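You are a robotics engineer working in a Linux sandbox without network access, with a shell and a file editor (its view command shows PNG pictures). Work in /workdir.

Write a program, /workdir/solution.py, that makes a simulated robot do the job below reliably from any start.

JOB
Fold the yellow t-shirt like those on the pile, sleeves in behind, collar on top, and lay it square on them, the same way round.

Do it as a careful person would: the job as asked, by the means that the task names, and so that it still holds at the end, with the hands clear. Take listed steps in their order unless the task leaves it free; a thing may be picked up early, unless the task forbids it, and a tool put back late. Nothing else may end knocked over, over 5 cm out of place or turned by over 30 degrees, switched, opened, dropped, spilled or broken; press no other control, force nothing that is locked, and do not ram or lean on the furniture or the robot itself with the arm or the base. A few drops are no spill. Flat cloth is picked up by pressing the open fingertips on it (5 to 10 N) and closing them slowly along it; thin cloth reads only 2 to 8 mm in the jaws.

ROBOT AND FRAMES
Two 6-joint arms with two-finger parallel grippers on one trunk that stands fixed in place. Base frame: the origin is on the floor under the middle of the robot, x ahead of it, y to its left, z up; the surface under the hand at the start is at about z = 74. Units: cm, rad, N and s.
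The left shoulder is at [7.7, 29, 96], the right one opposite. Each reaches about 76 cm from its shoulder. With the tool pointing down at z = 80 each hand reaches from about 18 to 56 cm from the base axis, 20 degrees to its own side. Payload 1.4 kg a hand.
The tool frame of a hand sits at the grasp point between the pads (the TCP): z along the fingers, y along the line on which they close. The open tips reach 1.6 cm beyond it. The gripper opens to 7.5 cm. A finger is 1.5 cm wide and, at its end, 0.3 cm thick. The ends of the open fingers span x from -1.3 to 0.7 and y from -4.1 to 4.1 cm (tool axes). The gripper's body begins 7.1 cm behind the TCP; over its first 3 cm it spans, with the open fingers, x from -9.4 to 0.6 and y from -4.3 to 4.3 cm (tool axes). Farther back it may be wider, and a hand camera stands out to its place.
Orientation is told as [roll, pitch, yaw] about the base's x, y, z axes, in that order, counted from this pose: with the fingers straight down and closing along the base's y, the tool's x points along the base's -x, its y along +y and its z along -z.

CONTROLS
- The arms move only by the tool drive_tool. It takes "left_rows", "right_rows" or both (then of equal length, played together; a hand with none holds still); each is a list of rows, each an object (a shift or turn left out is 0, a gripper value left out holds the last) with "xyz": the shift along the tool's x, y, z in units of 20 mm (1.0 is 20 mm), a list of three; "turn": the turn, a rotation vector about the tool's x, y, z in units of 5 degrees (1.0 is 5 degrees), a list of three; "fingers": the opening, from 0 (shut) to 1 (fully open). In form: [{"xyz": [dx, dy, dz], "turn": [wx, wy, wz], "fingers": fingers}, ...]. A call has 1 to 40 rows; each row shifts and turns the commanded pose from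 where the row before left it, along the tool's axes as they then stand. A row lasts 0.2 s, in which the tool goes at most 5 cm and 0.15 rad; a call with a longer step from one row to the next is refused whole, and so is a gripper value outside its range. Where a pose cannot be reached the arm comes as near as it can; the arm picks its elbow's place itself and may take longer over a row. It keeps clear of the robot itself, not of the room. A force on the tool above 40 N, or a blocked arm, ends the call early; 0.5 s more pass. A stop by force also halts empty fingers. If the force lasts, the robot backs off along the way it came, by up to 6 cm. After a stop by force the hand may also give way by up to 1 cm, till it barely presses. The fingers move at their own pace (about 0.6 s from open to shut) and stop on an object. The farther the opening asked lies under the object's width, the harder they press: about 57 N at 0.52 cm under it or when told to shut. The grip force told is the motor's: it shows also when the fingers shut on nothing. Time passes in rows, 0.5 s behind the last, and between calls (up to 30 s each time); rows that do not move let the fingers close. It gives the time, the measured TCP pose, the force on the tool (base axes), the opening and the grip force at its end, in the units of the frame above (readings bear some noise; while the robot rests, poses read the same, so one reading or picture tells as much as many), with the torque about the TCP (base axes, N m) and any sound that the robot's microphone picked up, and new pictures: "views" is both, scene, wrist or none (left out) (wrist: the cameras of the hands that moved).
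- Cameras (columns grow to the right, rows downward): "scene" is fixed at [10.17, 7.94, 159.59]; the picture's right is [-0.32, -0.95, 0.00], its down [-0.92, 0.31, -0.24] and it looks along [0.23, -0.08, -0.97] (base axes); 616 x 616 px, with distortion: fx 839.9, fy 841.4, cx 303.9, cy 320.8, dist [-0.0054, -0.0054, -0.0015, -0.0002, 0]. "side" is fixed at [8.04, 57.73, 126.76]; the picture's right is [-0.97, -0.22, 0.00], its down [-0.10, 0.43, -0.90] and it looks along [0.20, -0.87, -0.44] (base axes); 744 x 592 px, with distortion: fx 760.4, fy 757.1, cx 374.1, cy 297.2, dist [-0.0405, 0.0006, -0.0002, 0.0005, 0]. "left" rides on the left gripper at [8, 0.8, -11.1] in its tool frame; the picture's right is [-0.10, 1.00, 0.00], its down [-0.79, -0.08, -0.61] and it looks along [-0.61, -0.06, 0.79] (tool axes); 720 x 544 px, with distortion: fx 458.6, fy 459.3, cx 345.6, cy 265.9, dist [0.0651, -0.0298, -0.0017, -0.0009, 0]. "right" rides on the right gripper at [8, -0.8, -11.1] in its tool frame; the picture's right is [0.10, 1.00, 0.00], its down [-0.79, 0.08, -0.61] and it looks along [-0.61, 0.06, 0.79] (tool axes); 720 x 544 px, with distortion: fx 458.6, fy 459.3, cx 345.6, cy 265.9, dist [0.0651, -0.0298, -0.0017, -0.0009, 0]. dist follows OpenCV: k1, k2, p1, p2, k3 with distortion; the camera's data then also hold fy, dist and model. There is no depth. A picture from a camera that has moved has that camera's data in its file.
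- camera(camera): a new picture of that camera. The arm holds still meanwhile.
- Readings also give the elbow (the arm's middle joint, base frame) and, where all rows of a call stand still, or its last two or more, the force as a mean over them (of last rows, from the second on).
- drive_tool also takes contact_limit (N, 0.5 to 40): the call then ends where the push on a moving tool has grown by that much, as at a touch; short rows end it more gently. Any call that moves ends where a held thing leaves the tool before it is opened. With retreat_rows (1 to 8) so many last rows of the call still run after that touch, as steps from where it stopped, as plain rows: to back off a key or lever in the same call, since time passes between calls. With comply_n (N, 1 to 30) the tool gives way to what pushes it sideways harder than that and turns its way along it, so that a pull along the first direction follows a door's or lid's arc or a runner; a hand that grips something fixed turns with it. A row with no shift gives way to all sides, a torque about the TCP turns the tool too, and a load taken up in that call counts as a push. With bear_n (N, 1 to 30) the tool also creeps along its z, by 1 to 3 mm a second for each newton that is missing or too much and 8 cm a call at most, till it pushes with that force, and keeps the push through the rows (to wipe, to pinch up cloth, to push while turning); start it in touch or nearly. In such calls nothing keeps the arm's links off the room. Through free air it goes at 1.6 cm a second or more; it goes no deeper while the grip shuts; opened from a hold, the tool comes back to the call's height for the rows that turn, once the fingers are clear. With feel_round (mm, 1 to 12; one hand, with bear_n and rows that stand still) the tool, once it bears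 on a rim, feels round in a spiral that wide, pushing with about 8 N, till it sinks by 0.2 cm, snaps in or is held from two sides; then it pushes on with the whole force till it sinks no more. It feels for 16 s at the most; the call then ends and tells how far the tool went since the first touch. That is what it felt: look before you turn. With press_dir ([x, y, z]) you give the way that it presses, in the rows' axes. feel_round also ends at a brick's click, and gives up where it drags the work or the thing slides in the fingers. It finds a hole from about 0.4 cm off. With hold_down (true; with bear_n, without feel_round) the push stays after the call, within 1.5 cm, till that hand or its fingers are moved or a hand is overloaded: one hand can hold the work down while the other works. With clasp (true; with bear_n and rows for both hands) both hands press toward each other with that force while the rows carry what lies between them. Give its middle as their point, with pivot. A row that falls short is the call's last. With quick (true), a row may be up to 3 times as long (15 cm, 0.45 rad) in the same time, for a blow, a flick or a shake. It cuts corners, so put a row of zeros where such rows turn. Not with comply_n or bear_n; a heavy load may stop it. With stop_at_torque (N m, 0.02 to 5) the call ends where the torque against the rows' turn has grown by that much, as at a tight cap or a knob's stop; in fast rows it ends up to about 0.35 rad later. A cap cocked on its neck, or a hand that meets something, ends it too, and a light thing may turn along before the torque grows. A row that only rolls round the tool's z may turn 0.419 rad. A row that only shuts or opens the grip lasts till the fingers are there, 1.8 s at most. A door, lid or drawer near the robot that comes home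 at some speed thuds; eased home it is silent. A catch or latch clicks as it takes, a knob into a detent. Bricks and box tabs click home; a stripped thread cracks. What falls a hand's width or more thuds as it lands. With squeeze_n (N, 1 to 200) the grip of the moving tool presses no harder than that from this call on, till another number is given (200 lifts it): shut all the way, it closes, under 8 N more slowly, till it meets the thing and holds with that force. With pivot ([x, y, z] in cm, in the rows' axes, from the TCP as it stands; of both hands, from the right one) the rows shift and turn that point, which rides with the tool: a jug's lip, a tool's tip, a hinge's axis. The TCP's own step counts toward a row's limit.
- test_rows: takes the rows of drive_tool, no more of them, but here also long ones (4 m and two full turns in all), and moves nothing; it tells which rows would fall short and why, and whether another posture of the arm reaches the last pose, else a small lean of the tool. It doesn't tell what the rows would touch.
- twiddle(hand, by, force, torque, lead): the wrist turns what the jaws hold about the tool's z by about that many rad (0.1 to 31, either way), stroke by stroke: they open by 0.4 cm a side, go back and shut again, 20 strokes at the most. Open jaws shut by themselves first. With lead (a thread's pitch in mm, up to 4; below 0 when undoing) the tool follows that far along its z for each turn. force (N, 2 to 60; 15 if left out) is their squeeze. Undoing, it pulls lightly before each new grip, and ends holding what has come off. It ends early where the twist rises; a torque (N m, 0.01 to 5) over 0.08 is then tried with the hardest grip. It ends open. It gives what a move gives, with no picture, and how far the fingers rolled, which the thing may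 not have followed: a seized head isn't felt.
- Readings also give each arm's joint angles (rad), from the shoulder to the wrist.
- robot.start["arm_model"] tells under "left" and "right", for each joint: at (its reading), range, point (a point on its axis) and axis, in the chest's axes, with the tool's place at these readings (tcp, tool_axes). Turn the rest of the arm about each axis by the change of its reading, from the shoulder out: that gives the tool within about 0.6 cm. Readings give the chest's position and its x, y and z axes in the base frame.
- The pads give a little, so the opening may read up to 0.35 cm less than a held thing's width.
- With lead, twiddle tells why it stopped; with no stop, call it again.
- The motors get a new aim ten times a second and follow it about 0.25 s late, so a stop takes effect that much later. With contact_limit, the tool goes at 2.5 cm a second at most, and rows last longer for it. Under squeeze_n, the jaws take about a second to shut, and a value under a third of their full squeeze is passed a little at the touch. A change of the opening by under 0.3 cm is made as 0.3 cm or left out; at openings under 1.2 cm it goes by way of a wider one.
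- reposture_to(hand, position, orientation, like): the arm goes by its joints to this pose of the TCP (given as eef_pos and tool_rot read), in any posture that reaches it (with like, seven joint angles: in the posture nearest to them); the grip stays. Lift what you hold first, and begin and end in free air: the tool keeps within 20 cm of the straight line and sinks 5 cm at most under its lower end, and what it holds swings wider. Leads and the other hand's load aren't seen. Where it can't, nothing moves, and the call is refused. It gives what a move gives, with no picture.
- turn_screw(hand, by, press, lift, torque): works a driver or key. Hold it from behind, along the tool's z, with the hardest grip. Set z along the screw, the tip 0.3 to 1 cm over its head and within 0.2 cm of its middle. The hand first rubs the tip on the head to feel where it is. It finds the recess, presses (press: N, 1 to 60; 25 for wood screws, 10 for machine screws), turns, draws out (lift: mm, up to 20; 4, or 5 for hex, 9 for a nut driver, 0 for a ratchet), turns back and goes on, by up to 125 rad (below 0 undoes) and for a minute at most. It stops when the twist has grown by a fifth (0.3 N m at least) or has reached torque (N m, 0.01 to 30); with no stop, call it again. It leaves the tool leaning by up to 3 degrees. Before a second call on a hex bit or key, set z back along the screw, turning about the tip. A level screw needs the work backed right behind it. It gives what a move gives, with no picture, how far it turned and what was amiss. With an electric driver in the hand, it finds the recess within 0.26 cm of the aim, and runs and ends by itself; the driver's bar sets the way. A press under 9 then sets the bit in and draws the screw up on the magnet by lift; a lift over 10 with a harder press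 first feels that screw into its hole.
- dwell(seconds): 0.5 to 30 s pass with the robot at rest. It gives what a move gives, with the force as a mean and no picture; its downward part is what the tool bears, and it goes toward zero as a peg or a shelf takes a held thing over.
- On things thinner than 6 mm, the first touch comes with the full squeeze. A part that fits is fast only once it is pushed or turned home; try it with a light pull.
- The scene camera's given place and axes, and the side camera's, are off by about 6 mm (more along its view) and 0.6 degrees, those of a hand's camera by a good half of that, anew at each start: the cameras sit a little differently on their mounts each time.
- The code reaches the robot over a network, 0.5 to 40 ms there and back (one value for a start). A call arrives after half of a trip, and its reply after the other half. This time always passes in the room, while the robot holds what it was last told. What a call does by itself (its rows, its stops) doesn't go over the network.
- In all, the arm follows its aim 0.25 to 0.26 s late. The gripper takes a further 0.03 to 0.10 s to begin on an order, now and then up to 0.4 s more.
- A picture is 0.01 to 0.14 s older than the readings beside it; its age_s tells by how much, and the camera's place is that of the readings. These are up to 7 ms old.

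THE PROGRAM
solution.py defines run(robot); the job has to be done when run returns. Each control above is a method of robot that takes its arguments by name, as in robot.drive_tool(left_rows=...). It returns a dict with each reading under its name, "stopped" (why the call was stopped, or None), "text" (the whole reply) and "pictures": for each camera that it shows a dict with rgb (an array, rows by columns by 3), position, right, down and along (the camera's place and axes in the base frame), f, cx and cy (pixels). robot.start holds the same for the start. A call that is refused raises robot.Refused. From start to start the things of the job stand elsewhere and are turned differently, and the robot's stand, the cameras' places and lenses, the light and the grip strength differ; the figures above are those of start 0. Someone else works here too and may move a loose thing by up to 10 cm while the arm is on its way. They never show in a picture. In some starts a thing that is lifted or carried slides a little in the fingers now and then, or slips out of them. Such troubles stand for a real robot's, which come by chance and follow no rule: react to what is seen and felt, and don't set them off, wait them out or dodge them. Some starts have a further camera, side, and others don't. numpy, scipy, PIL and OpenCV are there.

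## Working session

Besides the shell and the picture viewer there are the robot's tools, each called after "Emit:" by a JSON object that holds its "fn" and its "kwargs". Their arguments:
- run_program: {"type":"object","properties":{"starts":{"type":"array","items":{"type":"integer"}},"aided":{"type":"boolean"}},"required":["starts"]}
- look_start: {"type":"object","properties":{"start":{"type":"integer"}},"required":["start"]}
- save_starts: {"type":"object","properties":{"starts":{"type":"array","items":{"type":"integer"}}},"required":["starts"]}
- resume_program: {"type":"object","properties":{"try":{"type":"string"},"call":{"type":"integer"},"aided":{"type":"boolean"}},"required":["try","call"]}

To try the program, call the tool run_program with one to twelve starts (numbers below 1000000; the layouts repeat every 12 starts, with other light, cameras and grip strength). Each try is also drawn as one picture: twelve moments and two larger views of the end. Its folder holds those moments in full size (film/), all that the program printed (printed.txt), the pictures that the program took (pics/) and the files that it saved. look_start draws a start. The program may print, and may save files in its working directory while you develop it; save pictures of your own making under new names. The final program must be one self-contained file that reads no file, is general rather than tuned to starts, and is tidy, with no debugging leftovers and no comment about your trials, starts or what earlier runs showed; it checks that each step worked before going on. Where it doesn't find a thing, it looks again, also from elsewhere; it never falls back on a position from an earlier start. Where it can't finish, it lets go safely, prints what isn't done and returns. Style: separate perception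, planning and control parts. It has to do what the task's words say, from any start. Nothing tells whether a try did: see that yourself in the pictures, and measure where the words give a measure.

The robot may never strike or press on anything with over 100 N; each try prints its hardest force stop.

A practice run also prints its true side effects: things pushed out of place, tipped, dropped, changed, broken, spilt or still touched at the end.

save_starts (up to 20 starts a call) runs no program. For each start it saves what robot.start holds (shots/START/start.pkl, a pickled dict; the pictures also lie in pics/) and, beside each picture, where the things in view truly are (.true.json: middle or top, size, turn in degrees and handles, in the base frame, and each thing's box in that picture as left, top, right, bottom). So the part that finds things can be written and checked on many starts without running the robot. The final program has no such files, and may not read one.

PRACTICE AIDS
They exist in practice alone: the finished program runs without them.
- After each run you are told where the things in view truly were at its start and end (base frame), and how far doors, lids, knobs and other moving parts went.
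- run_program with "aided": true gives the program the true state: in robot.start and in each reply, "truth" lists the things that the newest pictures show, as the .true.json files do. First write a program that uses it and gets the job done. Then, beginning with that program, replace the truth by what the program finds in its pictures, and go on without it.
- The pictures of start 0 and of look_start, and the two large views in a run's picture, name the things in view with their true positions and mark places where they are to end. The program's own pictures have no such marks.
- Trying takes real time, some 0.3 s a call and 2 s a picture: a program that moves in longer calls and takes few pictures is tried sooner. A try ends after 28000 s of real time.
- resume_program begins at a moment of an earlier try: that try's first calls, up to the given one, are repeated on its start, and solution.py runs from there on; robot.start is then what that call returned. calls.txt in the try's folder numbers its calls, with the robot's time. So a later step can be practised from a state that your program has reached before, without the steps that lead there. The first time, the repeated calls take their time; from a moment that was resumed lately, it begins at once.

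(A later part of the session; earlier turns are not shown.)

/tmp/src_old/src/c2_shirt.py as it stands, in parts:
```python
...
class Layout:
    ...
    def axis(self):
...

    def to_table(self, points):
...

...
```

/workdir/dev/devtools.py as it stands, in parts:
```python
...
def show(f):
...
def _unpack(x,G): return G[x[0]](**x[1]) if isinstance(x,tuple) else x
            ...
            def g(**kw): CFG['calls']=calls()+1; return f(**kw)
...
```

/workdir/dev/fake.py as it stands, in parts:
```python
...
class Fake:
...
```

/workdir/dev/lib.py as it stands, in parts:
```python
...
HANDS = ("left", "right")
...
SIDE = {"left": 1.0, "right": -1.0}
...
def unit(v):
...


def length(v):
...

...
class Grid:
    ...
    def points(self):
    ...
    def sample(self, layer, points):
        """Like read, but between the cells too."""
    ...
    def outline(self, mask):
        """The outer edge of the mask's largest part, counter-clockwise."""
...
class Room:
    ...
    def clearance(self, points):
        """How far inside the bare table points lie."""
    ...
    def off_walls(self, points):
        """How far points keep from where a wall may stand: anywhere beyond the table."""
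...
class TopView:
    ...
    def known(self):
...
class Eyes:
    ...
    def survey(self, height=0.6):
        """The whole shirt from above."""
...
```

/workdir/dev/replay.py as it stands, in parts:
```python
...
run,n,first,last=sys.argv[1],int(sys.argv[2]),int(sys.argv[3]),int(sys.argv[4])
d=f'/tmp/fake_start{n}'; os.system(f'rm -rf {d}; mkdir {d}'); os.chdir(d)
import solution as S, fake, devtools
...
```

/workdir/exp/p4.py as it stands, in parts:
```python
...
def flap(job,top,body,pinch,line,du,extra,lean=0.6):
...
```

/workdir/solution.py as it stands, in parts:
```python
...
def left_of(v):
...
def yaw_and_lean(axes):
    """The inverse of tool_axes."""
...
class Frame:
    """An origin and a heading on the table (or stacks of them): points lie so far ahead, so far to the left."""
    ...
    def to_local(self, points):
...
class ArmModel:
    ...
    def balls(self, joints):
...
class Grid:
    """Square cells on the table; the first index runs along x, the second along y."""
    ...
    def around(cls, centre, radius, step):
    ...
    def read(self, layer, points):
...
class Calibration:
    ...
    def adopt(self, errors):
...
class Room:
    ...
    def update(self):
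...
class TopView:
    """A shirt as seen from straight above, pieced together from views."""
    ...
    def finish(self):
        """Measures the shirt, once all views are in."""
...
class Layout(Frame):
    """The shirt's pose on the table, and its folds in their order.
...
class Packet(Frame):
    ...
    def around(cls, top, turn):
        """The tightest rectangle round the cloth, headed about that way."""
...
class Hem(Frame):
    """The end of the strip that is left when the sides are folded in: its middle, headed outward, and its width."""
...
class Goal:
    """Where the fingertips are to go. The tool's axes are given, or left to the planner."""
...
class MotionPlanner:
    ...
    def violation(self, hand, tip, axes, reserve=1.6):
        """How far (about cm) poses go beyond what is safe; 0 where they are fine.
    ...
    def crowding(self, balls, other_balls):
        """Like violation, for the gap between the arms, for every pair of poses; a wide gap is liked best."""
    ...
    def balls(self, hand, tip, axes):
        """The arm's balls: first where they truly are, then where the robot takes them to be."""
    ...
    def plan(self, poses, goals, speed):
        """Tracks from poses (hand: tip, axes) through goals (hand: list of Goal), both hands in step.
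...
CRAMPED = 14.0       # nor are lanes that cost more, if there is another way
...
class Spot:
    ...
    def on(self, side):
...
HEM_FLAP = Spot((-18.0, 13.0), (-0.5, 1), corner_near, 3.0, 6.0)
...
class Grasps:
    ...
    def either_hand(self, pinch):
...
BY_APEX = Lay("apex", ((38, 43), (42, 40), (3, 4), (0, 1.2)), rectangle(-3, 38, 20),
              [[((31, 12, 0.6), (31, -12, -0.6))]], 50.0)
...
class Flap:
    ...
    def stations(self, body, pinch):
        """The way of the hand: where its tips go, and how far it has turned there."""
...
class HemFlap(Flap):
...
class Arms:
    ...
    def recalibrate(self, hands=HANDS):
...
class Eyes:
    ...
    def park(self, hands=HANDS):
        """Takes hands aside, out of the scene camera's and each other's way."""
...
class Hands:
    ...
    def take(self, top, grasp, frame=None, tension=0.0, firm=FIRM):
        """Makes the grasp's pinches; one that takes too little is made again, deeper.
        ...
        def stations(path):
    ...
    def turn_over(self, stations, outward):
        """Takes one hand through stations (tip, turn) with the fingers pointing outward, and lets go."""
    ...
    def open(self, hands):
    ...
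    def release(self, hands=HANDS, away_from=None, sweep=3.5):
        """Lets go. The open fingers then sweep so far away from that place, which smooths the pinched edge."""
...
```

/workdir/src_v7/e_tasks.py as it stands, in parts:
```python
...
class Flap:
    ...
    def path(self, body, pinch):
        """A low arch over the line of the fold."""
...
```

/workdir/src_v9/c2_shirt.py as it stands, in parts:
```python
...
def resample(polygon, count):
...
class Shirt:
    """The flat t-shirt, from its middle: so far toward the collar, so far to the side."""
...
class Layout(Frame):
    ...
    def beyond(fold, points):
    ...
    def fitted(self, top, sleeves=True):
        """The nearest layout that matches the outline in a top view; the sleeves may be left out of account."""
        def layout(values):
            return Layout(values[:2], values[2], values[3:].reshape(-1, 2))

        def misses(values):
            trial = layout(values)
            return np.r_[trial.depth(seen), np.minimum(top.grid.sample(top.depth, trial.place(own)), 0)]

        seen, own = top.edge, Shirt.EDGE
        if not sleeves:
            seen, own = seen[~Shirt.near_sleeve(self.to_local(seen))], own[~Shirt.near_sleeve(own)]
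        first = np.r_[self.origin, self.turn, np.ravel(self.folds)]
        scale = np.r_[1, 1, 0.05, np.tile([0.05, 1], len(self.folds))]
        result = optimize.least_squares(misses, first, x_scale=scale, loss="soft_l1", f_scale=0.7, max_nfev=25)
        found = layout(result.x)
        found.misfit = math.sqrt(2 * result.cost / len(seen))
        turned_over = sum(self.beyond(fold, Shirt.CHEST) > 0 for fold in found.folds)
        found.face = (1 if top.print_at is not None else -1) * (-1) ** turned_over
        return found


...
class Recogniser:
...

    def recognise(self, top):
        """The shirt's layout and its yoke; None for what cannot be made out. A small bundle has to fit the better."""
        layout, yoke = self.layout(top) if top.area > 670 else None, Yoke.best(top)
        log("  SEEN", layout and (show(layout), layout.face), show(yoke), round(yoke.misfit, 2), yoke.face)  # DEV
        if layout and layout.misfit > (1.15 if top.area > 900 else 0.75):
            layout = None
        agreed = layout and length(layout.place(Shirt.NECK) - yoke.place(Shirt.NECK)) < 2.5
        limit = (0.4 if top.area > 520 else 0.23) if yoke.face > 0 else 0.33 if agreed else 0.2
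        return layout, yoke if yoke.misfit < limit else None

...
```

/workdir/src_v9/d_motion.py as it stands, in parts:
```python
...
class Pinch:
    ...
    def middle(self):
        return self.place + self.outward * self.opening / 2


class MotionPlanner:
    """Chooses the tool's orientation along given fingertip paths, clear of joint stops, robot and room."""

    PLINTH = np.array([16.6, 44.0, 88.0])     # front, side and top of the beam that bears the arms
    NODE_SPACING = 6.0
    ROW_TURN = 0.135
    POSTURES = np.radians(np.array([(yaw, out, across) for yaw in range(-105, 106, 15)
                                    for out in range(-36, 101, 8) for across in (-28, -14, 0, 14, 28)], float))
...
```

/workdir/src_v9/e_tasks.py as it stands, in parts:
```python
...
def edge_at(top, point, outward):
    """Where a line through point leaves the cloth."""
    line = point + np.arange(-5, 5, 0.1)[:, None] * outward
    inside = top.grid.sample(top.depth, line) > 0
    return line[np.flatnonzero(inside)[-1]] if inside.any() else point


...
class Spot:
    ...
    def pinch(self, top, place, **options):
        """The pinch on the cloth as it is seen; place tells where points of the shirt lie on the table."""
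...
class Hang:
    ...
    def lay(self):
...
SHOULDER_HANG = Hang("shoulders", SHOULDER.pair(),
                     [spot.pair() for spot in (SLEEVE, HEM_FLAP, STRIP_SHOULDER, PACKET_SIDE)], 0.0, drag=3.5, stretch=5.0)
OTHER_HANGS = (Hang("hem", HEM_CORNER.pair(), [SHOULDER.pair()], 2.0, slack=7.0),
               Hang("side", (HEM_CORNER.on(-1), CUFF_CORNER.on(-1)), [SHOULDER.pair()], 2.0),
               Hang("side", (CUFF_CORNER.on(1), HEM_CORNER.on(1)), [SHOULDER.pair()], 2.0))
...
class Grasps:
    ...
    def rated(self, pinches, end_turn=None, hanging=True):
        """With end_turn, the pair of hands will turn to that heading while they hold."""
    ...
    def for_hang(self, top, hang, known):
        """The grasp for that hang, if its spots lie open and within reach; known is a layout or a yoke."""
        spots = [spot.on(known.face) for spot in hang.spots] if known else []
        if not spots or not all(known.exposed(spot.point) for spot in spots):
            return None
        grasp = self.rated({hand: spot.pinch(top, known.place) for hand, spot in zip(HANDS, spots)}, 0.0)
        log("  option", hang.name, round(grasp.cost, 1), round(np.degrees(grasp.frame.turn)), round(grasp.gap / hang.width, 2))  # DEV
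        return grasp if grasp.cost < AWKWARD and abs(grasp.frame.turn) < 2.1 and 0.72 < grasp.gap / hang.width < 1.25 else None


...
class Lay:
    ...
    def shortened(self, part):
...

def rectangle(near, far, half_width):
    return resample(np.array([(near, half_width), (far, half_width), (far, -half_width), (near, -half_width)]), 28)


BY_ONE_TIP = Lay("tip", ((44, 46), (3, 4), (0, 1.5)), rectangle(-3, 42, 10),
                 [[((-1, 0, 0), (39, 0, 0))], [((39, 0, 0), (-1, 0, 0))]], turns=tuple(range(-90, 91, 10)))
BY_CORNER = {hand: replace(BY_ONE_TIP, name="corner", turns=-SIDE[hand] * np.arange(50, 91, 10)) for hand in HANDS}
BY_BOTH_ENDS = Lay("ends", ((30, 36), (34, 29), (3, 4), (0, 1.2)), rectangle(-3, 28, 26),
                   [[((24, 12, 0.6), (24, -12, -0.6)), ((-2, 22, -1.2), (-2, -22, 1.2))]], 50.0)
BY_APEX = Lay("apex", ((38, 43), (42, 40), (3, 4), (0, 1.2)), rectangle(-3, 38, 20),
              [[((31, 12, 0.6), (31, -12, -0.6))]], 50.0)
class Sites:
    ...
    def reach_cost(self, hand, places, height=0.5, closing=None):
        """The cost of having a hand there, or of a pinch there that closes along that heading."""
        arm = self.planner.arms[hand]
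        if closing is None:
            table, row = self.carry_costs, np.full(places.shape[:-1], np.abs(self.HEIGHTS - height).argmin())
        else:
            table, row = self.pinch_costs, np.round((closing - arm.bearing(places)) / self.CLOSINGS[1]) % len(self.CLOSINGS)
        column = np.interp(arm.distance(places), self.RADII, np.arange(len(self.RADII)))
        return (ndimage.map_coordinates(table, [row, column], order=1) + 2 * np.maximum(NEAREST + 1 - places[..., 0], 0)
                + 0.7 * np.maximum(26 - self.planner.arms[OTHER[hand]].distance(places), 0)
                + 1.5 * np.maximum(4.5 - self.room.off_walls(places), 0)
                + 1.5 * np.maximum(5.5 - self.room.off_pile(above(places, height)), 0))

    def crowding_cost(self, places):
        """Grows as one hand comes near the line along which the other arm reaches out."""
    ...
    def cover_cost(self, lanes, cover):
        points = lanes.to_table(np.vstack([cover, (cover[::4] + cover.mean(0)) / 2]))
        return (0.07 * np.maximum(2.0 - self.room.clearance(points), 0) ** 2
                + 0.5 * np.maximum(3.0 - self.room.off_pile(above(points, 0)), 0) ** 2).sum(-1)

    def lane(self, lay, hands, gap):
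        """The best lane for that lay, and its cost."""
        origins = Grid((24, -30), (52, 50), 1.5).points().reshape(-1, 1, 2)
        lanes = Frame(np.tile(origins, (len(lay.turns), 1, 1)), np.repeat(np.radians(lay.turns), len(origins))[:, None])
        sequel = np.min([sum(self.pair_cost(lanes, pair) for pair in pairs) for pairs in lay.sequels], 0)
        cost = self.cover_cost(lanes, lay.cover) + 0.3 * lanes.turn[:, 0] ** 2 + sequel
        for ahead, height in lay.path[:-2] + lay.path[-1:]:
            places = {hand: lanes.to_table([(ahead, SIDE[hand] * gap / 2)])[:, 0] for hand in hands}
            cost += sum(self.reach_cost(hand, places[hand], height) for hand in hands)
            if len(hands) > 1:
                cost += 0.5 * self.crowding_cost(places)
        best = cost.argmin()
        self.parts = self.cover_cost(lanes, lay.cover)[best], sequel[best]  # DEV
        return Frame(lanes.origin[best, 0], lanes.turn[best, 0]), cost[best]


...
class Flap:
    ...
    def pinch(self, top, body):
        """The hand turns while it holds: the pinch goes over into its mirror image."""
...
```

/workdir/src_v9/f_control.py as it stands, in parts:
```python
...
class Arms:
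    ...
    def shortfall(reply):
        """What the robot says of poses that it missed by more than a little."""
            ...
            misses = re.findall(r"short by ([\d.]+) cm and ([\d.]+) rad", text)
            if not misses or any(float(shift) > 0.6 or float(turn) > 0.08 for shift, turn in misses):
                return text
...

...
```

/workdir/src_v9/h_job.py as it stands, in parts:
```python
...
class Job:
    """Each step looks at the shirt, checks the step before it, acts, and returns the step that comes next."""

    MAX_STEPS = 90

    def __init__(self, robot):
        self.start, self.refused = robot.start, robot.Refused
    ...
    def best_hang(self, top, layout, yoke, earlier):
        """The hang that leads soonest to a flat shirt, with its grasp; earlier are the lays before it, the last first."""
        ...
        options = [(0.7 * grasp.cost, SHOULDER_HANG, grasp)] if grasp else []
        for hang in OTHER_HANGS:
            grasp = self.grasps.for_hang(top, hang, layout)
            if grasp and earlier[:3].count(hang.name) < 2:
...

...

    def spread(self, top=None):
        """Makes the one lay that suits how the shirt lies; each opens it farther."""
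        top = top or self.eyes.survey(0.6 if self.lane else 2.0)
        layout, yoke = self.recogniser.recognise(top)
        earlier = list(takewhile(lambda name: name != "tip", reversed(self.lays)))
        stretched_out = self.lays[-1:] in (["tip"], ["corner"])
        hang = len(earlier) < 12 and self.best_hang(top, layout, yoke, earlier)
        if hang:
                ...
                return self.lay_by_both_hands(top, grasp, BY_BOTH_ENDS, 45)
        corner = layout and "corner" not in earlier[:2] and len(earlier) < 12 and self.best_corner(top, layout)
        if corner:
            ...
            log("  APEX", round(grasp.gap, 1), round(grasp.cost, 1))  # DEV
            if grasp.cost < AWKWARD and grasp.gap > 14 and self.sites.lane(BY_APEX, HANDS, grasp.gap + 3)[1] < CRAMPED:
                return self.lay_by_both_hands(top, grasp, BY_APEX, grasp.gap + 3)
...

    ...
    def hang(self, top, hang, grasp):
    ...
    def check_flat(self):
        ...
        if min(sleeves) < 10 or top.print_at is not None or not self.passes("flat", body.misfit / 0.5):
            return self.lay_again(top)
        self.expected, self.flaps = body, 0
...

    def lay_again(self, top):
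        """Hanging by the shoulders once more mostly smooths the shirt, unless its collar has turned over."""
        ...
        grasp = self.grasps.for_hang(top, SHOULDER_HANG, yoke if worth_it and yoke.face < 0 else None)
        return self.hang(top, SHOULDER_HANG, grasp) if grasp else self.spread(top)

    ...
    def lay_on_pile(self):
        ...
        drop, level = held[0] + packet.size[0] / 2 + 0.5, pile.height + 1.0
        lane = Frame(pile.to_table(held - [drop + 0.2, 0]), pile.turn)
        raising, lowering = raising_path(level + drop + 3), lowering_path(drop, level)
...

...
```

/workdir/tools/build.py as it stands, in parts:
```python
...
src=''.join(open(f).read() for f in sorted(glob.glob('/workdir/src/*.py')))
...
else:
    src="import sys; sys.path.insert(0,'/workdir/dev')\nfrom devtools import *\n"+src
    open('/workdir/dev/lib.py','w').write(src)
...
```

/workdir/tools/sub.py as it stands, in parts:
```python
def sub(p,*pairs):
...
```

View /workdir/v/a.jpg

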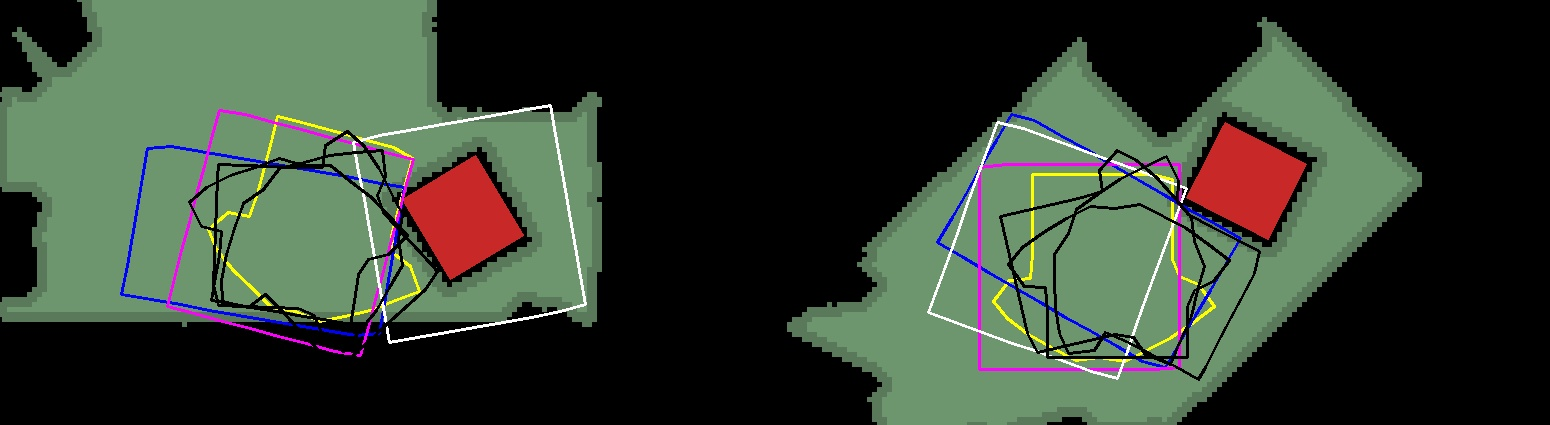

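```bash
cd /workdir && python3 - <<'E'
import sys; sys.path.insert(0,'tools')
from sub import sub
sub('src/e_tasks.py',
('''def rectangle(near, far, half_width):
    return resample(np.array([(near, half_width), (far, half_width), (far, -half_width), (near, -half_width)]), 28)
''','''def mirrored(*half):
    return resample(np.vstack([half, np.multiply(half[::-1], (1, -1))]), 28)
'''),
("rectangle(-3, 42, 10)","mirrored((-3, 10), (42, 10))"),
("rectangle(-3, 28, 26)","mirrored((-3, 26), (10, 25), (28, 17))"),
("rectangle(-3, 38, 20)","mirrored((-3, 18), (22, 20), (38, 13))"),
('''        points = lanes.to_table(np.vstack([cover, (cover[::4] + cover.mean(0)) / 2]))
''','''        points = lanes.to_table(np.vstack([cover, (cover[::2] + cover.mean(0)) / 2]))
'''),
('''                + 1.5 * np.maximum(4.5 - self.room.off_walls(places), 0)
''','''                + 1.5 * np.maximum(4.5 - self.room.off_walls(places), 0)
                + 1.5 * np.maximum(3.5 - self.room.clearance(places), 0) * (height < 3)
'''),
('''        for ahead, height in lay.path[:-2] + lay.path[-1:]:
            places = {hand: lanes.to_table([(ahead, SIDE[hand] * gap / 2)])[:, 0] for hand in hands}
            cost += sum(self.reach_cost(hand, places[hand], height) for hand in hands)
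            if len(hands) > 1:
                cost += 0.5 * self.crowding_cost(places)
        best''','''        cost += np.minimum(self.path_cost(lanes, lay, hands, gap), self.path_cost(lanes, lay.shortened(0.85), hands, gap) + 6)
        best'''),
('''    def lane(self, lay, hands, gap):''','''    def path_cost(self, lanes, lay, hands, gap):
        cost = 0.0
        for ahead, height in lay.path[:-2] + lay.path[-1:]:
            places = {hand: lanes.to_table([(ahead, SIDE[hand] * gap / 2)])[:, 0] for hand in hands}
            cost += sum(self.reach_cost(hand, places[hand], height) for hand in hands)
            if len(hands) > 1:
                cost += 0.5 * self.crowding_cost(places)
        return cost

    def lane(self, lay, hands, gap):'''),
('''    """Where a line through point leaves the cloth."""
    line = point + np.arange(-5, 5, 0.1)[:, None] * outward
    inside = top.grid.sample(top.depth, line) > 0
    return line[np.flatnonzero(inside)[-1]] if inside.any() else point
''','''    """Where a line through point leaves the cloth; if it misses the cloth, the nearest point of the outline."""
    line = point + np.arange(-5, 5, 0.1)[:, None] * outward
    inside = top.grid.sample(top.depth, line) > 0
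    return line[np.flatnonzero(inside)[-1]] if inside.any() else top.outline[length(top.outline - point).argmin()]
'''),
('''        grasp = self.rated({hand: spot.pinch(top, known.place) for hand, spot in zip(HANDS, spots)}, 0.0)
''','''        grasp = self.rated({hand: spot.pinch(top, known.place).onto(top) for hand, spot in zip(HANDS, spots)}, 0.0)
'''))
sub('src/d_motion.py',
('''        return self.place + self.outward * self.opening / 2
''','''        return self.place + self.outward * self.opening / 2

    def onto(self, top):
        """Where the inner finger would miss the cloth, the pinch is made square across the nearest edge."""
        if top.grid.sample(top.depth, self.place) > 0.8:
            return self
        edge = top.outline[length(top.outline - self.place).argmin()]
        outward = unit(edge - top.points[length(top.points - edge) < 3.5].mean(0))
        return replace(self, place=edge - 2.4 * outward, outward=outward)
'''))
sub('src/f_control.py',("float(shift) > 0.6 or float(turn) > 0.08","float(shift) > 1.2 or float(turn) > 0.1"))
sub('src/c2_shirt.py',
('''        turned_over = sum(self.beyond(fold, Shirt.CHEST) > 0 for fold in found.folds)
        found.face = (1 if top.print_at is not None else -1) * (-1) ** turned_over
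''','''        shows = top.print_at is not None       # a print near a fold is often hidden in it
        turned_over = sum(self.beyond(fold, Shirt.CHEST) > (0 if shows else 3) for fold in found.folds)
        found.face = (1 if shows else -1) * (-1) ** turned_over
'''),
('''    def recognise(self, top):
        """The shirt's layout and its yoke; None for what cannot be made out. A small bundle has to fit the better."""
''','''    def recognise(self, top, laid_face_up=False):
        """The shirt's layout and its yoke; None for what cannot be made out. A small bundle has to fit the better."""
'''),
('''        if layout and layout.misfit > (1.15 if top.area > 900 else 0.75):
            layout = None
''','''        if layout and layout.misfit > np.interp(top.area, (670, 820), (0.75, 1.2)):
            layout = None
        if laid_face_up and yoke.axis[0] > 0.3:
            yoke.face = 1
'''))
sub('src/h_job.py',
('''        for hang in OTHER_HANGS:
''','''        for hang in OTHER_HANGS if len(earlier) < self.PATIENCE else ():
'''),
('''    MAX_STEPS = 90
''','''    MAX_STEPS = 90
    PATIENCE = 12        # after so many lays that have not led to a flat shirt, spreading begins afresh
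'''),
('''    def spread(self, top=None):
        """Makes the one lay that suits how the shirt lies; each opens it farther."""
        top = top or self.eyes.survey(0.6 if self.lane else 2.0)
        layout, yoke = self.recogniser.recognise(top)
''','''    def spread(self, top=None, known=None):
        """Makes the one lay that suits how the shirt lies; each opens it farther. Its layout may be known."""
        top = top or self.eyes.survey(0.6 if self.lane else 2.0)
        layout, yoke = self.recogniser.recognise(top, laid_face_up=self.lays[-2:] == ["corner", "ends"])
        layout = known or layout
'''),
("hang = len(earlier) < 12 and self.best_hang(top, layout, yoke, earlier)","hang = self.best_hang(top, layout, yoke, earlier)"),
('"corner" not in earlier[:2] and len(earlier) < 12 and','"corner" not in earlier[:2] and len(earlier) < self.PATIENCE and'),
("return self.lay_again(top)","return self.lay_again(top, body)"),
("def lay_again(self, top):","def lay_again(self, top, body):"),
("return self.hang(top, SHOULDER_HANG, grasp) if grasp else self.spread(top)",
 "return self.hang(top, SHOULDER_HANG, grasp) if grasp else self.spread(top, body if top.area > 800 and body.face < 0 else None)"),
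("pile.to_table(held - [drop + 0.2, 0])","pile.to_table(held - [drop - 0.2, 0])"))
E
python3 tools/build.py lib; python3 dev/lanepic.py 106_70 106_71 106_69 106_62; grep -n "def clearance" -A6 src/*.py; grep -n "def off_pile" -A8 src/*.py;  awk '/SURVEY 10 /{p=1} /TROUBLE/{if(p)exit} p' runs/106_start71/log.txt | cut -c1-160 | grep -E "pinch|weak|close|w0\."
```

```text
70: |shoulders (39,27,340) 12 c0 s10 |ends (36,27,0) 7 c1 s4 |apex (40.5,33,335) 17 c1 s8 |apex (37.5,33,340) 15 c1 s6 |hem (37.5,30,345) 6 c0 s3 |side (37.5,30,340) 26 c0 s16 |side (33,30,330) 89 c13 s56
71: |shoulders (28.5,19.5,0) 5 c0 s4 |ends (27,21,0) 1 c0 s1 |apex (25.5,24,355) 3 c0 s1 |apex (25.5,22.5,355) 5 c0 s1 |hem (25.5,16.5,0) 1 c0 s0 |side (27,15,10) 13 c0 s5 |side (24,13.5,350) 21 c1 s14
69: |shoulders (33,9,5) 4 c0 s3 |ends (31.5,15,0) 1 c0 s1 |apex (30,7.5,0) 2 c0 s1 |apex (31.5,7.5,355) 3 c0 s1 |hem (30,9,0) 1 c0 s0 |side (30,9,5) 13 c0 s6 |side (31.5,15,330) 28 c4 s11
62: |shoulders (28.5,10.5,0) 3 c0 s2 |ends (27,13.5,0) 1 c0 s0 |apex (25.5,7.5,0) 1 c0 s0 |apex (25.5,9,355) 2 c0 s0 |hem (25.5,7.5,0) 1 c0 s0 |side (25.5,6,5) 8 c0 s5 |side (24,10.5,350) 16 c1 s8
src/c1_scene.py:41:    def clearance(self, points):
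src/c1_scene.py-42-        """How far inside the bare table points lie."""
src/c1_scene.py-43-        return self.GRID.read(self.margin, points)
src/c1_scene.py-44-
src/c1_scene.py-45-    def off_walls(self, points):
src/c1_scene.py-46-        """How far points keep from where a wall may stand: anywhere beyond the table."""
src/c1_scene.py-47-        return self.GRID.read(self.leeway, points)
src/c1_scene.py:49:    def off_pile(self, points):
src/c1_scene.py-50-        """The distance of points from the pile; negative within it."""
src/c1_scene.py-51-        if self.pile is None:
src/c1_scene.py-52-            return np.full(points.shape[:-1], np.inf)
src/c1_scene.py-53-        beside = np.abs(self.pile.to_local(points)) - self.pile.size / 2
src/c1_scene.py-54-        return box_distance(np.concatenate([beside, points[..., 2:] - TABLE_Z - self.pile.height - 1.0], -1))
src/c1_scene.py-55-
src/c1_scene.py-56-
src/c1_scene.py-57-class TopView:
  pinch {'left': (array([51.9, 33.5]), 10.0, array([0., 0.])), 'right': (array([49.4,  9.9]), -10.0, array([26., 15.]))} 0.7
  close left [ 0.3 -0.3] 0.72
  close right [ 0.  -1.1] 0.69
t=420.3 (19s) l:[52.2 34.3 74.2] e[0.3 0.6 0. ] 1.7d F[5. 1. 8.] w0.22  
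t=425.4 (23s) r:[49.8 10.1 74.5] e[ 1.3 0.4 -0. ] 2.4d F[-3. -5. 7.] w0.0  
  weak right 0.0
t=434.4 (28s) r:[49.4 10.7 74.5] e[ 1.2 0.4 -0. ] 4.7d F[-2. -5. 6.] w0.0  
  weak right 0.0
t=443.0 (31s) r:[48.9 11.3 74.5] e[ 1.3 0.4 -0. ] 4.3d F[-2. -4. 6.] w0.0  
  weak right 0.0
```

View /workdir/v/a.jpg

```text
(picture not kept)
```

```bash
cd /workdir && python3 - <<'E'
import sys; sys.path.insert(0,'tools')
from sub import sub
sub('src/h_job.py',("self.sites.lane(BY_APEX, HANDS, grasp.gap + 3)[1] < CRAMPED:","self.sites.lane(BY_APEX, HANDS, grasp.gap + 3)[1] < 1.6 * CRAMPED:"))
E
python3 tools/build.py dev "CFG['max_t']=1000"
cat > dev/carry.py <<'E'
"""carry.py run start: a stored flat/strip/packet moved into this layout's shoulder lane; folds and carry with the stand-in robot"""
import sys,os,glob,pickle,numpy as np; sys.path[:0]=['/workdir','/workdir/dev']
run,n=sys.argv[1],int(sys.argv[2]); d=f'/tmp/fake_start{n}'; os.system(f'rm -rf {d}; mkdir {d}'); os.chdir(d)
import solution as S, fake, devtools, cv2
def load(f,src,dst):
    d=pickle.load(open(f,'rb')); g=S.Grid(d['low'],d['low']+np.array(d['classes'].shape)*d['step'],d['step'])
    G=S.Grid.around(dst.origin,35,d['step']); t=S.TopView(G,d['height']); P=src.to_table(dst.to_local(G.points().reshape(-1,2)))
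    t.classes=g.read(d['classes'],P).reshape(G.points().shape[:2]); t.pattern=g.read(d['pattern'].astype(np.float32),P).reshape(t.classes.shape+d['pattern'].shape[2:]); return t.finish()
job=S.Job(fake.Fake(n%60)); s=pickle.load(open(sorted(glob.glob(f'/workdir/runs/{run}_start{n}/state0*.pkl'))[1],'rb'))
job.room.seen=s['seen']; job.room.pile=devtools._unpack(s['pile'],vars(S)); job.room.update(); job.arms.calibration.adopt(s['errors']); job.arms.recalibrate()
job.find_pile=lambda near:None; S.TopView.offset=lambda *a:(np.zeros(2),0.0); job.arms.opening=lambda h:0.6
lane=job.sites.lane(S.SHOULDER_HANG.lay(),S.HANDS,S.SHOULDER_HANG.width)[0]; print('lane',devtools.show(lane))
R='/workdir/runs/105_start48'; src=S.Frame(np.array([42.0,2.1]),np.radians(181)); body=S.Layout(lane.to_table((13.5,0.3)),lane.turn+np.pi,np.zeros((0,2)))
job.expected=body
def go(name,f,*a):
    print('---',name); job.eyes.park()
    try: f(*a)
    except S.Trouble as e: print('TROUBLE',e); job.hands.release()
for k in (10,11): go('side',job.fold_sides,load(f'{R}/top{k}.pkl',src,body))
for side in (1,-1):
    top=load(f'{R}/top10.pkl',src,body); flap=S.HemFlap(S.replace(S.HEM_FLAP.on(side),point=np.array([-18,13.*side])),8.1); p=flap.pinch(top,body)
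    go('hemflap',lambda:(job.hands.take(top,job.grasps.either_hand(p)),job.hands.turn_over(flap.stations(body,p),flap.side*S.left_of(body.axis))))
S.Hem.seen_in=lambda s,v:s
go('half',job.fold_in_half,load(f'{R}/top12.pkl',src,body))
dst=S.Frame(job.hem.to_table((-8,0)),job.hem.turn); job.eyes.survey=lambda *a:load(f'{R}/top14.pkl',S.Frame(np.array([47.2,2.2]),np.radians(5)),dst)
go('carry',job.lay_on_pile)
E
(python3 dev/carry.py 106 70 > /tmp/c70.txt 2>&1 & python3 dev/carry.py 106 71 > /tmp/c71.txt 2>&1; wait); for f in /tmp/c70.txt /tmp/c71.txt; do grep -vE "close|WIDTHS|HELD" $f | sed 's/ e\[[^F]*F\[[^]]*\]//g' | cut -c1-160 | grep -vE "^t=.*w(7|4|3|2\.5)"; echo =======; done
```

```text
lane (39.0,27.0,340)
--- side
t=3.3 (2s) l:[ 28. 44. 100.] w0.6 r:[ 28. -44. 100.] w0.6  
  FLAP [ 8.2 20.5] 8.1 SleeveFlap
  pinch {'left': (array([37.8,  8.2]), 0.0, array([11., -4.]))} 0.05
t=7.2 (0s) l:[37.2 6.6 78.8] w0.6  
t=7.9 (0s) l:[37.2 6.6 78.8] w0.6  
t=9.0 (0s) l:[36.9 6.7 76.5] w0.6  
t=13.1 (0s) l:[37.4 8.3 74.2] w0.6  
t=16.8 (0s) l:[43.3 28.7 76.1] w0.6  
t=17.5 (0s) l:[43.3 28.7 76.1] w0.6  
t=19.6 (0s) l:[44.4 31.7 82.5] w0.6  
--- side
t=22.1 (0s) l:[ 28. 44. 100.] w0.6  
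  FLAP [  7.4 -20.3] 8.1 SleeveFlap
  pinch {'left': (array([51. , 42.3]), 0.0, array([0., 0.]))} 0.03
t=25.0 (0s) l:[51.6 44. 78.8] w0.6  
t=25.7 (0s) l:[51.6 44. 78.8] w0.6  
t=26.8 (0s) l:[51.6 44. 76.5] w0.6  
t=30.7 (0s) l:[51. 42.3 74.2] w0.6  
t=34.2 (0s) l:[42.2 23.3 76.1] w0.6  
t=34.9 (0s) l:[42.2 23.3 76.1] w0.6  
t=37.0 (0s) l:[41.1 20.3 82.5] w0.6  
--- hemflap
t=39.5 (0s) l:[ 28. 44. 100.] w0.6  
  pinch {'left': (array([64.7,  6.1]), -30.0, array([ 39., -17.]))} 11.98
t=44.2 (0s) l:[65.  4. 78.8] w0.6  
t=44.9 (0s) l:[65.  4. 78.8] w0.6  
t=46.2 (0s) l:[63.  4.5 76.5] w0.6  
t=50.1 (0s) l:[63.8 6.5 73.4] w0.6  
t=53.2 (0s) l:[65.1 10.6 76.1] w0.6  
t=53.9 (0s) l:[65.1 10.6 76.1] w0.6  
t=56.0 (0s) l:[66.2 13.6 82.5] w0.6  
--- hemflap
t=59.9 (0s) l:[ 28. 44. 100.] w0.6  
  pinch {'left': (array([72.2, 27. ]), 40.0, array([48., -5.]))} 5.81
t=64.0 (0s) l:[73.8 28.5 78.8] w0.6  
t=64.7 (0s) l:[73.8 28.5 78.8] w0.6  
t=66.2 (0s) l:[71.3 29.3 76.5] w0.6  
t=70.1 (0s) l:[71.1 27.1 73.3] w0.6  
t=72.8 (0s) l:[69.7 23.5 76.1] w0.6  
t=73.5 (0s) l:[69.7 23.5 76.1] w0.6  
t=75.6 (0s) l:[68.6 20.4 82.5] w0.6  
--- half
t=79.7 (0s) l:[ 28. 44. 100.] w0.6  
  STRIP (52.2,22.9,163) size [38.6 18.5] h0.6 fill 0.95 stray 0.8
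  pinch {'left': (array([40.3, 32.9]), 0.0, array([ -5., -12.])), 'right': (array([35.7, 21.1]), 2.0, array([-4., 48.]))} 0.89
t=85.6 (1s) l:[38.7 34.3 79.1] w0.6 r:[33.6 20.7 79.1] w0.6  
t=86.3 (0s) l:[38.7 34.3 79.1] w0.6 r:[33.6 20.7 79.1] w0.6  
t=87.4 (0s) l:[38.8 34.7 76.8] w0.6  
t=92.1 (0s) l:[40.4 33.2 74.3] w0.6  
t=93.4 (0s) r:[33.7 19.6 76.8] w0.6  
t=97.5 (0s) r:[35.8 19.9 72.6] w0.6  
t=100.2 (0s) l:[29.8 36.9 87. ] w0.6 r:[25.2 23.5 87. ] w0.6  
  HALVE (38.0,27.0,343) held [14.8  0.2] hem [0. 0.] 18.5
t=104.5 (1s) l:[55.1 28.2 76.8] w0.6 r:[51.8 14.4 76.8] w0.6  
t=105.2 (0s) l:[55.1 28.2 76.8] w0.6 r:[51.8 14.4 76.8] w0.6  
t=107.3 (0s) l:[58.5 27.9 83.2] w0.6 r:[54.7 12.5 83.2] w0.6  
--- carry
  violation 2.58
  violation 2.73
t=113.6 (2s) l:[ 28. 44. 100.] w0.6 r:[ 28. -44. 100.] w0.6  
  PACKET (48.6,24.0,343) size [19.9 19. ] h1.5 fill 0.93 stray 0.4 [-0.1  0.4]
  overhang [0.2 0.3] bites [4.2 4.3]
  pinch {'left': (array([54.3, 27.7]), 2.0, array([  7., -17.])), 'right': (array([51.3, 17.7]), 5.0, array([38.,  8.]))} 0.82
t=118.9 (1s) l:[55.1 30.3 79.5] w0.6 r:[50.5 15. 79.5] w0.6  
t=119.6 (0s) l:[55.1 30.3 79.5] w0.6 r:[50.5 15. 79.5] w0.6  
t=120.7 (0s) l:[54.9 30.7 77.2] w0.6  
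t=125.2 (0s) l:[54.1 28.1 74.2] w0.6  
t=126.3 (0s) r:[50. 14.7 77.2] w0.6  
t=130.6 (0s) r:[50. 17.1 72.5] w0.6  
t=137.3 (1s) l:[38. -8.2 97.9] w0.6 r:[ 44.6 -19.3 97.9] w0.6  
t=140.6 (0s) l:[52.1 0.2 82.5] w0.6 r:[ 58.7 -10.8 82.5] w0.6  
t=141.3 (0s) l:[52.1 0.2 82.5] w0.6 r:[ 58.7 -10.8 82.5] w0.6  
t=143.4 (0s) l:[50.5 2.8 88.9] w0.6 r:[ 60.2 -13.4 88.9] w0.6  
=======
lane (28.5,19.5,0)
--- side
t=3.3 (2s) l:[ 28. 44. 100.] w0.6 r:[ 28. -44. 100.] w0.6  
  FLAP [ 8.4 20.5] 8.1 SleeveFlap
  pinch {'right': (array([33.6,  1.3]), 0.0, array([0., 0.]))} 0.05
t=7.0 (0s) r:[33.6 -0.4 78.8] w0.6  
t=7.7 (0s) r:[33.6 -0.4 78.8] w0.6  
t=8.8 (0s) r:[33.6 -0.4 76.5] w0.6  
t=12.7 (0s) r:[33.6 1.3 74.3] w0.6  
t=16.4 (0s) r:[31.8 22.6 76.1] w0.6  
t=17.1 (0s) r:[31.8 22.6 76.1] w0.6  
t=19.2 (0s) r:[31.8 25.8 82.5] w0.6  
--- side
t=24.3 (0s) r:[ 28. -44. 100.] w0.6  
  FLAP [  7.2 -20.5] 8.1 SleeveFlap
  pinch {'left': (array([34.8, 38.2]), 0.0, array([0., 0.]))} 0.01
t=26.6 (0s) l:[34.8 39.9 78.8] w0.6  
t=27.3 (0s) l:[34.8 39.9 78.8] w0.6  
t=28.4 (0s) l:[34.8 39.9 76.5] w0.6  
t=33.3 (0s) l:[34.8 38.2 74.4] w0.6  
t=37.0 (0s) l:[33. 17. 76.1] w0.6  
t=37.7 (0s) l:[33. 17. 76.1] w0.6  
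t=39.8 (0s) l:[33. 13.8 82.5] w0.6  
--- hemflap
t=42.5 (0s) l:[ 28. 44. 100.] w0.6  
  pinch {'left': (array([59.5,  8.5]), -30.0, array([30., -2.]))} 7.13
t=46.8 (0s) l:[60.5 6.6 78.8] w0.6  
t=47.5 (0s) l:[60.5 6.6 78.8] w0.6  
t=48.8 (0s) l:[58.6 6.4 76.5] w0.6  
t=52.7 (0s) l:[58.7 8.5 73.7] w0.6  
t=55.4 (0s) l:[58.6 13.2 76.1] w0.6  
t=56.1 (0s) l:[58.6 13.2 76.1] w0.6  
t=58.2 (0s) l:[58.6 16.4 82.5] w0.6  
--- hemflap
t=61.5 (0s) l:[ 28. 44. 100.] w0.6  
  pinch {'left': (array([59.8, 30.9]), 0.0, array([ 21., -11.]))} 0.19
t=64.8 (0s) l:[60.8 32.8 78.8] w0.6  
t=65.5 (0s) l:[60.8 32.8 78.8] w0.6  
t=66.6 (0s) l:[60.2 33.1 76.5] w0.6  
t=70.5 (0s) l:[59.3 31.1 73.7] w0.6  
t=73.4 (0s) l:[58.6 26.7 76.1] w0.6  
t=74.1 (0s) l:[58.6 26.7 76.1] w0.6  
t=76.2 (0s) l:[58.6 23.5 82.5] w0.6  
--- half
t=79.5 (0s) l:[ 28. 44. 100.] w0.6  
  STRIP (42.4,20.1,183) size [38.8 18.4] h0.6 fill 0.95 stray 0.8
  pinch {'left': (array([27.6, 25.5]), -1.0, array([ -5., -24.])), 'right': (array([27.4, 12.8]), 2.0, array([-17.,  39.]))} 0.97
t=85.4 (1s) l:[25.6 26.3 79.1] w0.6 r:[25.6 11.8 79.1] w0.6  
t=86.1 (0s) l:[25.6 26.3 79.1] w0.6 r:[25.6 11.8 79.1] w0.6  
t=87.2 (0s) l:[25.7 26.9 76.8] w0.6  
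t=92.9 (0s) l:[27.7 26.1 73.6] w0.6  
t=94.2 (0s) r:[26. 10.9 76.8] w0.6  
t=98.3 (0s) r:[27.8 11.9 74. ] w0.6  
t=100.2 (0s) l:[24.9 26.1 87. ] w0.6 r:[25.1 12. 87. ] w0.6  
  HALVE (27.5,19.1,3) held [15.   0.2] hem [0. 0.] 18.4
t=104.7 (1s) l:[52. 26.6 76.8] w0.6 r:[53.5 12.5 76.8] w0.6  
t=105.4 (0s) l:[52. 26.6 76.8] w0.6 r:[53.5 12.5 76.8] w0.6  
  violation 3.02
t=107.7 (0s) l:[55.4 27.5 83.2] w0.6 r:[56.9 11.7 83.2] w0.6  
--- carry
t=113.8 (1s) l:[ 28. 44. 100.] w0.6 r:[ 28. -44. 100.] w0.6  
  PACKET (47.2,20.4,2) size [19.9 18.9] h1.5 fill 0.93 stray 0.4 [-0.1  0.3]
  overhang [0.1 0.3] bites [4.1 4.3]
  pinch {'left': (array([51.5, 25.8]), 0.0, array([  0., -14.])), 'right': (array([51.8, 15.4]), -5.0, array([36., 14.]))} 0.52
t=119.1 (1s) l:[51.4 28.5 79.5] w0.6 r:[51.9 12.6 79.5] w0.6  
t=119.8 (0s) l:[51.4 28.5 79.5] w0.6 r:[51.9 12.6 79.5] w0.6  
t=120.9 (0s) l:[51.4 28.9 77.2] w0.6  
t=125.2 (0s) l:[51.4 26.2 74. ] w0.6  
t=126.5 (0s) r:[51. 12.3 77.2] w0.6  
t=130.8 (0s) r:[50.9 15.1 73.5] w0.6  
t=137.5 (1s) l:[ 47.6 -17.  97.9] w0.6 r:[ 59. -22.8 97.9] w0.6  
t=140.8 (0s) l:[55.1 -2.4 82.5] w0.6 r:[66.5 -8.2 82.5] w0.6  
t=141.5 (0s) l:[55.1 -2.4 82.5] w0.6 r:[66.5 -8.2 82.5] w0.6  
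t=143.6 (0s) l:[52.4 -1. 88.9] w0.6 r:[69.1 -9.6 88.9] w0.6  
=======
```

```bash
cd /workdir && cat > /tmp/t.py <<'E'
import sys,os,glob,pickle,json,numpy as np; sys.path[:0]=['/workdir','/workdir/dev']
os.makedirs('/tmp/fake_start0',exist_ok=True); os.chdir('/tmp/fake_start0')
import solution as S, fake, devtools
job=S.Job(fake.Fake(11)); s=pickle.load(open(sorted(glob.glob(f'/workdir/runs/106_start71/state0*.pkl'))[1],'rb'))
job.room.seen=s['seen']; job.room.pile=devtools._unpack(s['pile'],vars(S)); job.room.update(); A=job.arms; A.calibration.adopt(s['errors'])
e=[json.loads(l) for l in open('/workdir/runs/106_start71/cmd.jsonl')]; P=A.planner
for t in (890.8,902.4):
    x=[x for x in e if abs(x['t']-t)<0.06][0]
    A.sent={h:(np.array(x['sent'][h][0]),np.array(x['sent'][h][1])) for h in S.HANDS}; A.recalibrate()
    for h in S.HANDS:
        tip,ax=A.told[h]; y,l=S.yaw_and_lean(ax); print(h,tip,np.degrees(y).round(),np.degrees(l),P.violation(h,tip,ax), P.violation(h,tip+[3.3,1,0.4],ax))
    print(P.crowding(*(P.balls(h,*A.told[h]) for h in S.HANDS)))
goals={}
for h in S.HANDS:
    tip,ax=A.told[h]; y,l=S.yaw_and_lean(ax); end=tip+[3.3,1,0.4]; goals[h]=[S.Goal(end,yaw=y,lean=l),S.Goal(end+6*S.UP,yaw=y)]
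tr,v=P.plan(A.told,goals,1.5); print(v)
for a,b in zip(tr['left'],tr['right']):
    print([(np.degrees(S.yaw_and_lean(r[1])[0]).round(),np.degrees(S.yaw_and_lean(r[1])[1]).round(),P.violation(h,r[0],r[1]).round(1)) for h,r in zip(S.HANDS,(a,b))],P.crowding(P.balls('left',*a[:2]),P.balls('right',*b[:2])))
E
python3 /tmp/t.py; grep -c "" /dev/null; grep -h -B1 -A3 "^t=.*w2\.[45].*w2\.[45]" runs/10[56]_start*/log.txt | grep -c "violation [2-9]"
```

```text
left [27.  21.9 86.7] 69.0 [ -1.3 -14.5] 0.0 0.0
right [27.6  8.5 86.5] -44.0 [ 1.4 31.3] 0.0 0.0
[0.]
left [49.1 26.3 76.8] 100.0 [ -5.2 -13.6] 0.0 0.0
right [54.7 13.6 76.8] -63.0 [63.4 19.1] 0.0 6.006724900906406
[0.1]
5.507937885991541
[(100.0, array([ -5., -14.]), 0.0), (-56.0, array([62., 21.]), 5.4)] [0.1]
[(101.0, array([ -5., -14.]), 0.0), (-48.0, array([61., 23.]), 4.4)] [0.1]
[(101.0, array([ -5., -14.]), 0.0), (-41.0, array([60., 25.]), 3.4)] [0.1]
[(101.0, array([ -5., -14.]), 0.0), (-34.0, array([58., 26.]), 2.4)] [0.1]
[(101.0, array([ -5., -14.]), 0.0), (-27.0, array([56., 27.]), 1.3)] [0.1]
[(102.0, array([ -5., -14.]), 0.0), (-19.0, array([55., 28.]), 0.4)] [0.1]
[(102.0, array([ -5., -14.]), 0.0), (-19.0, array([53., 31.]), 2.7)] [0.]
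[(102.0, array([ -5., -14.]), 0.0), (-19.0, array([51., 33.]), 1.6)] [0.]
[(102.0, array([ -5., -14.]), 0.0), (-19.0, array([49., 35.]), 0.5)] [0.]
[(102.0, array([ -5., -14.]), 0.0), (-19.0, array([47., 37.]), 0.0)] [0.]
[(102.0, array([ -5., -14.]), 0.0), (-19.0, array([46., 39.]), 0.0)] [0.]
0
14
```

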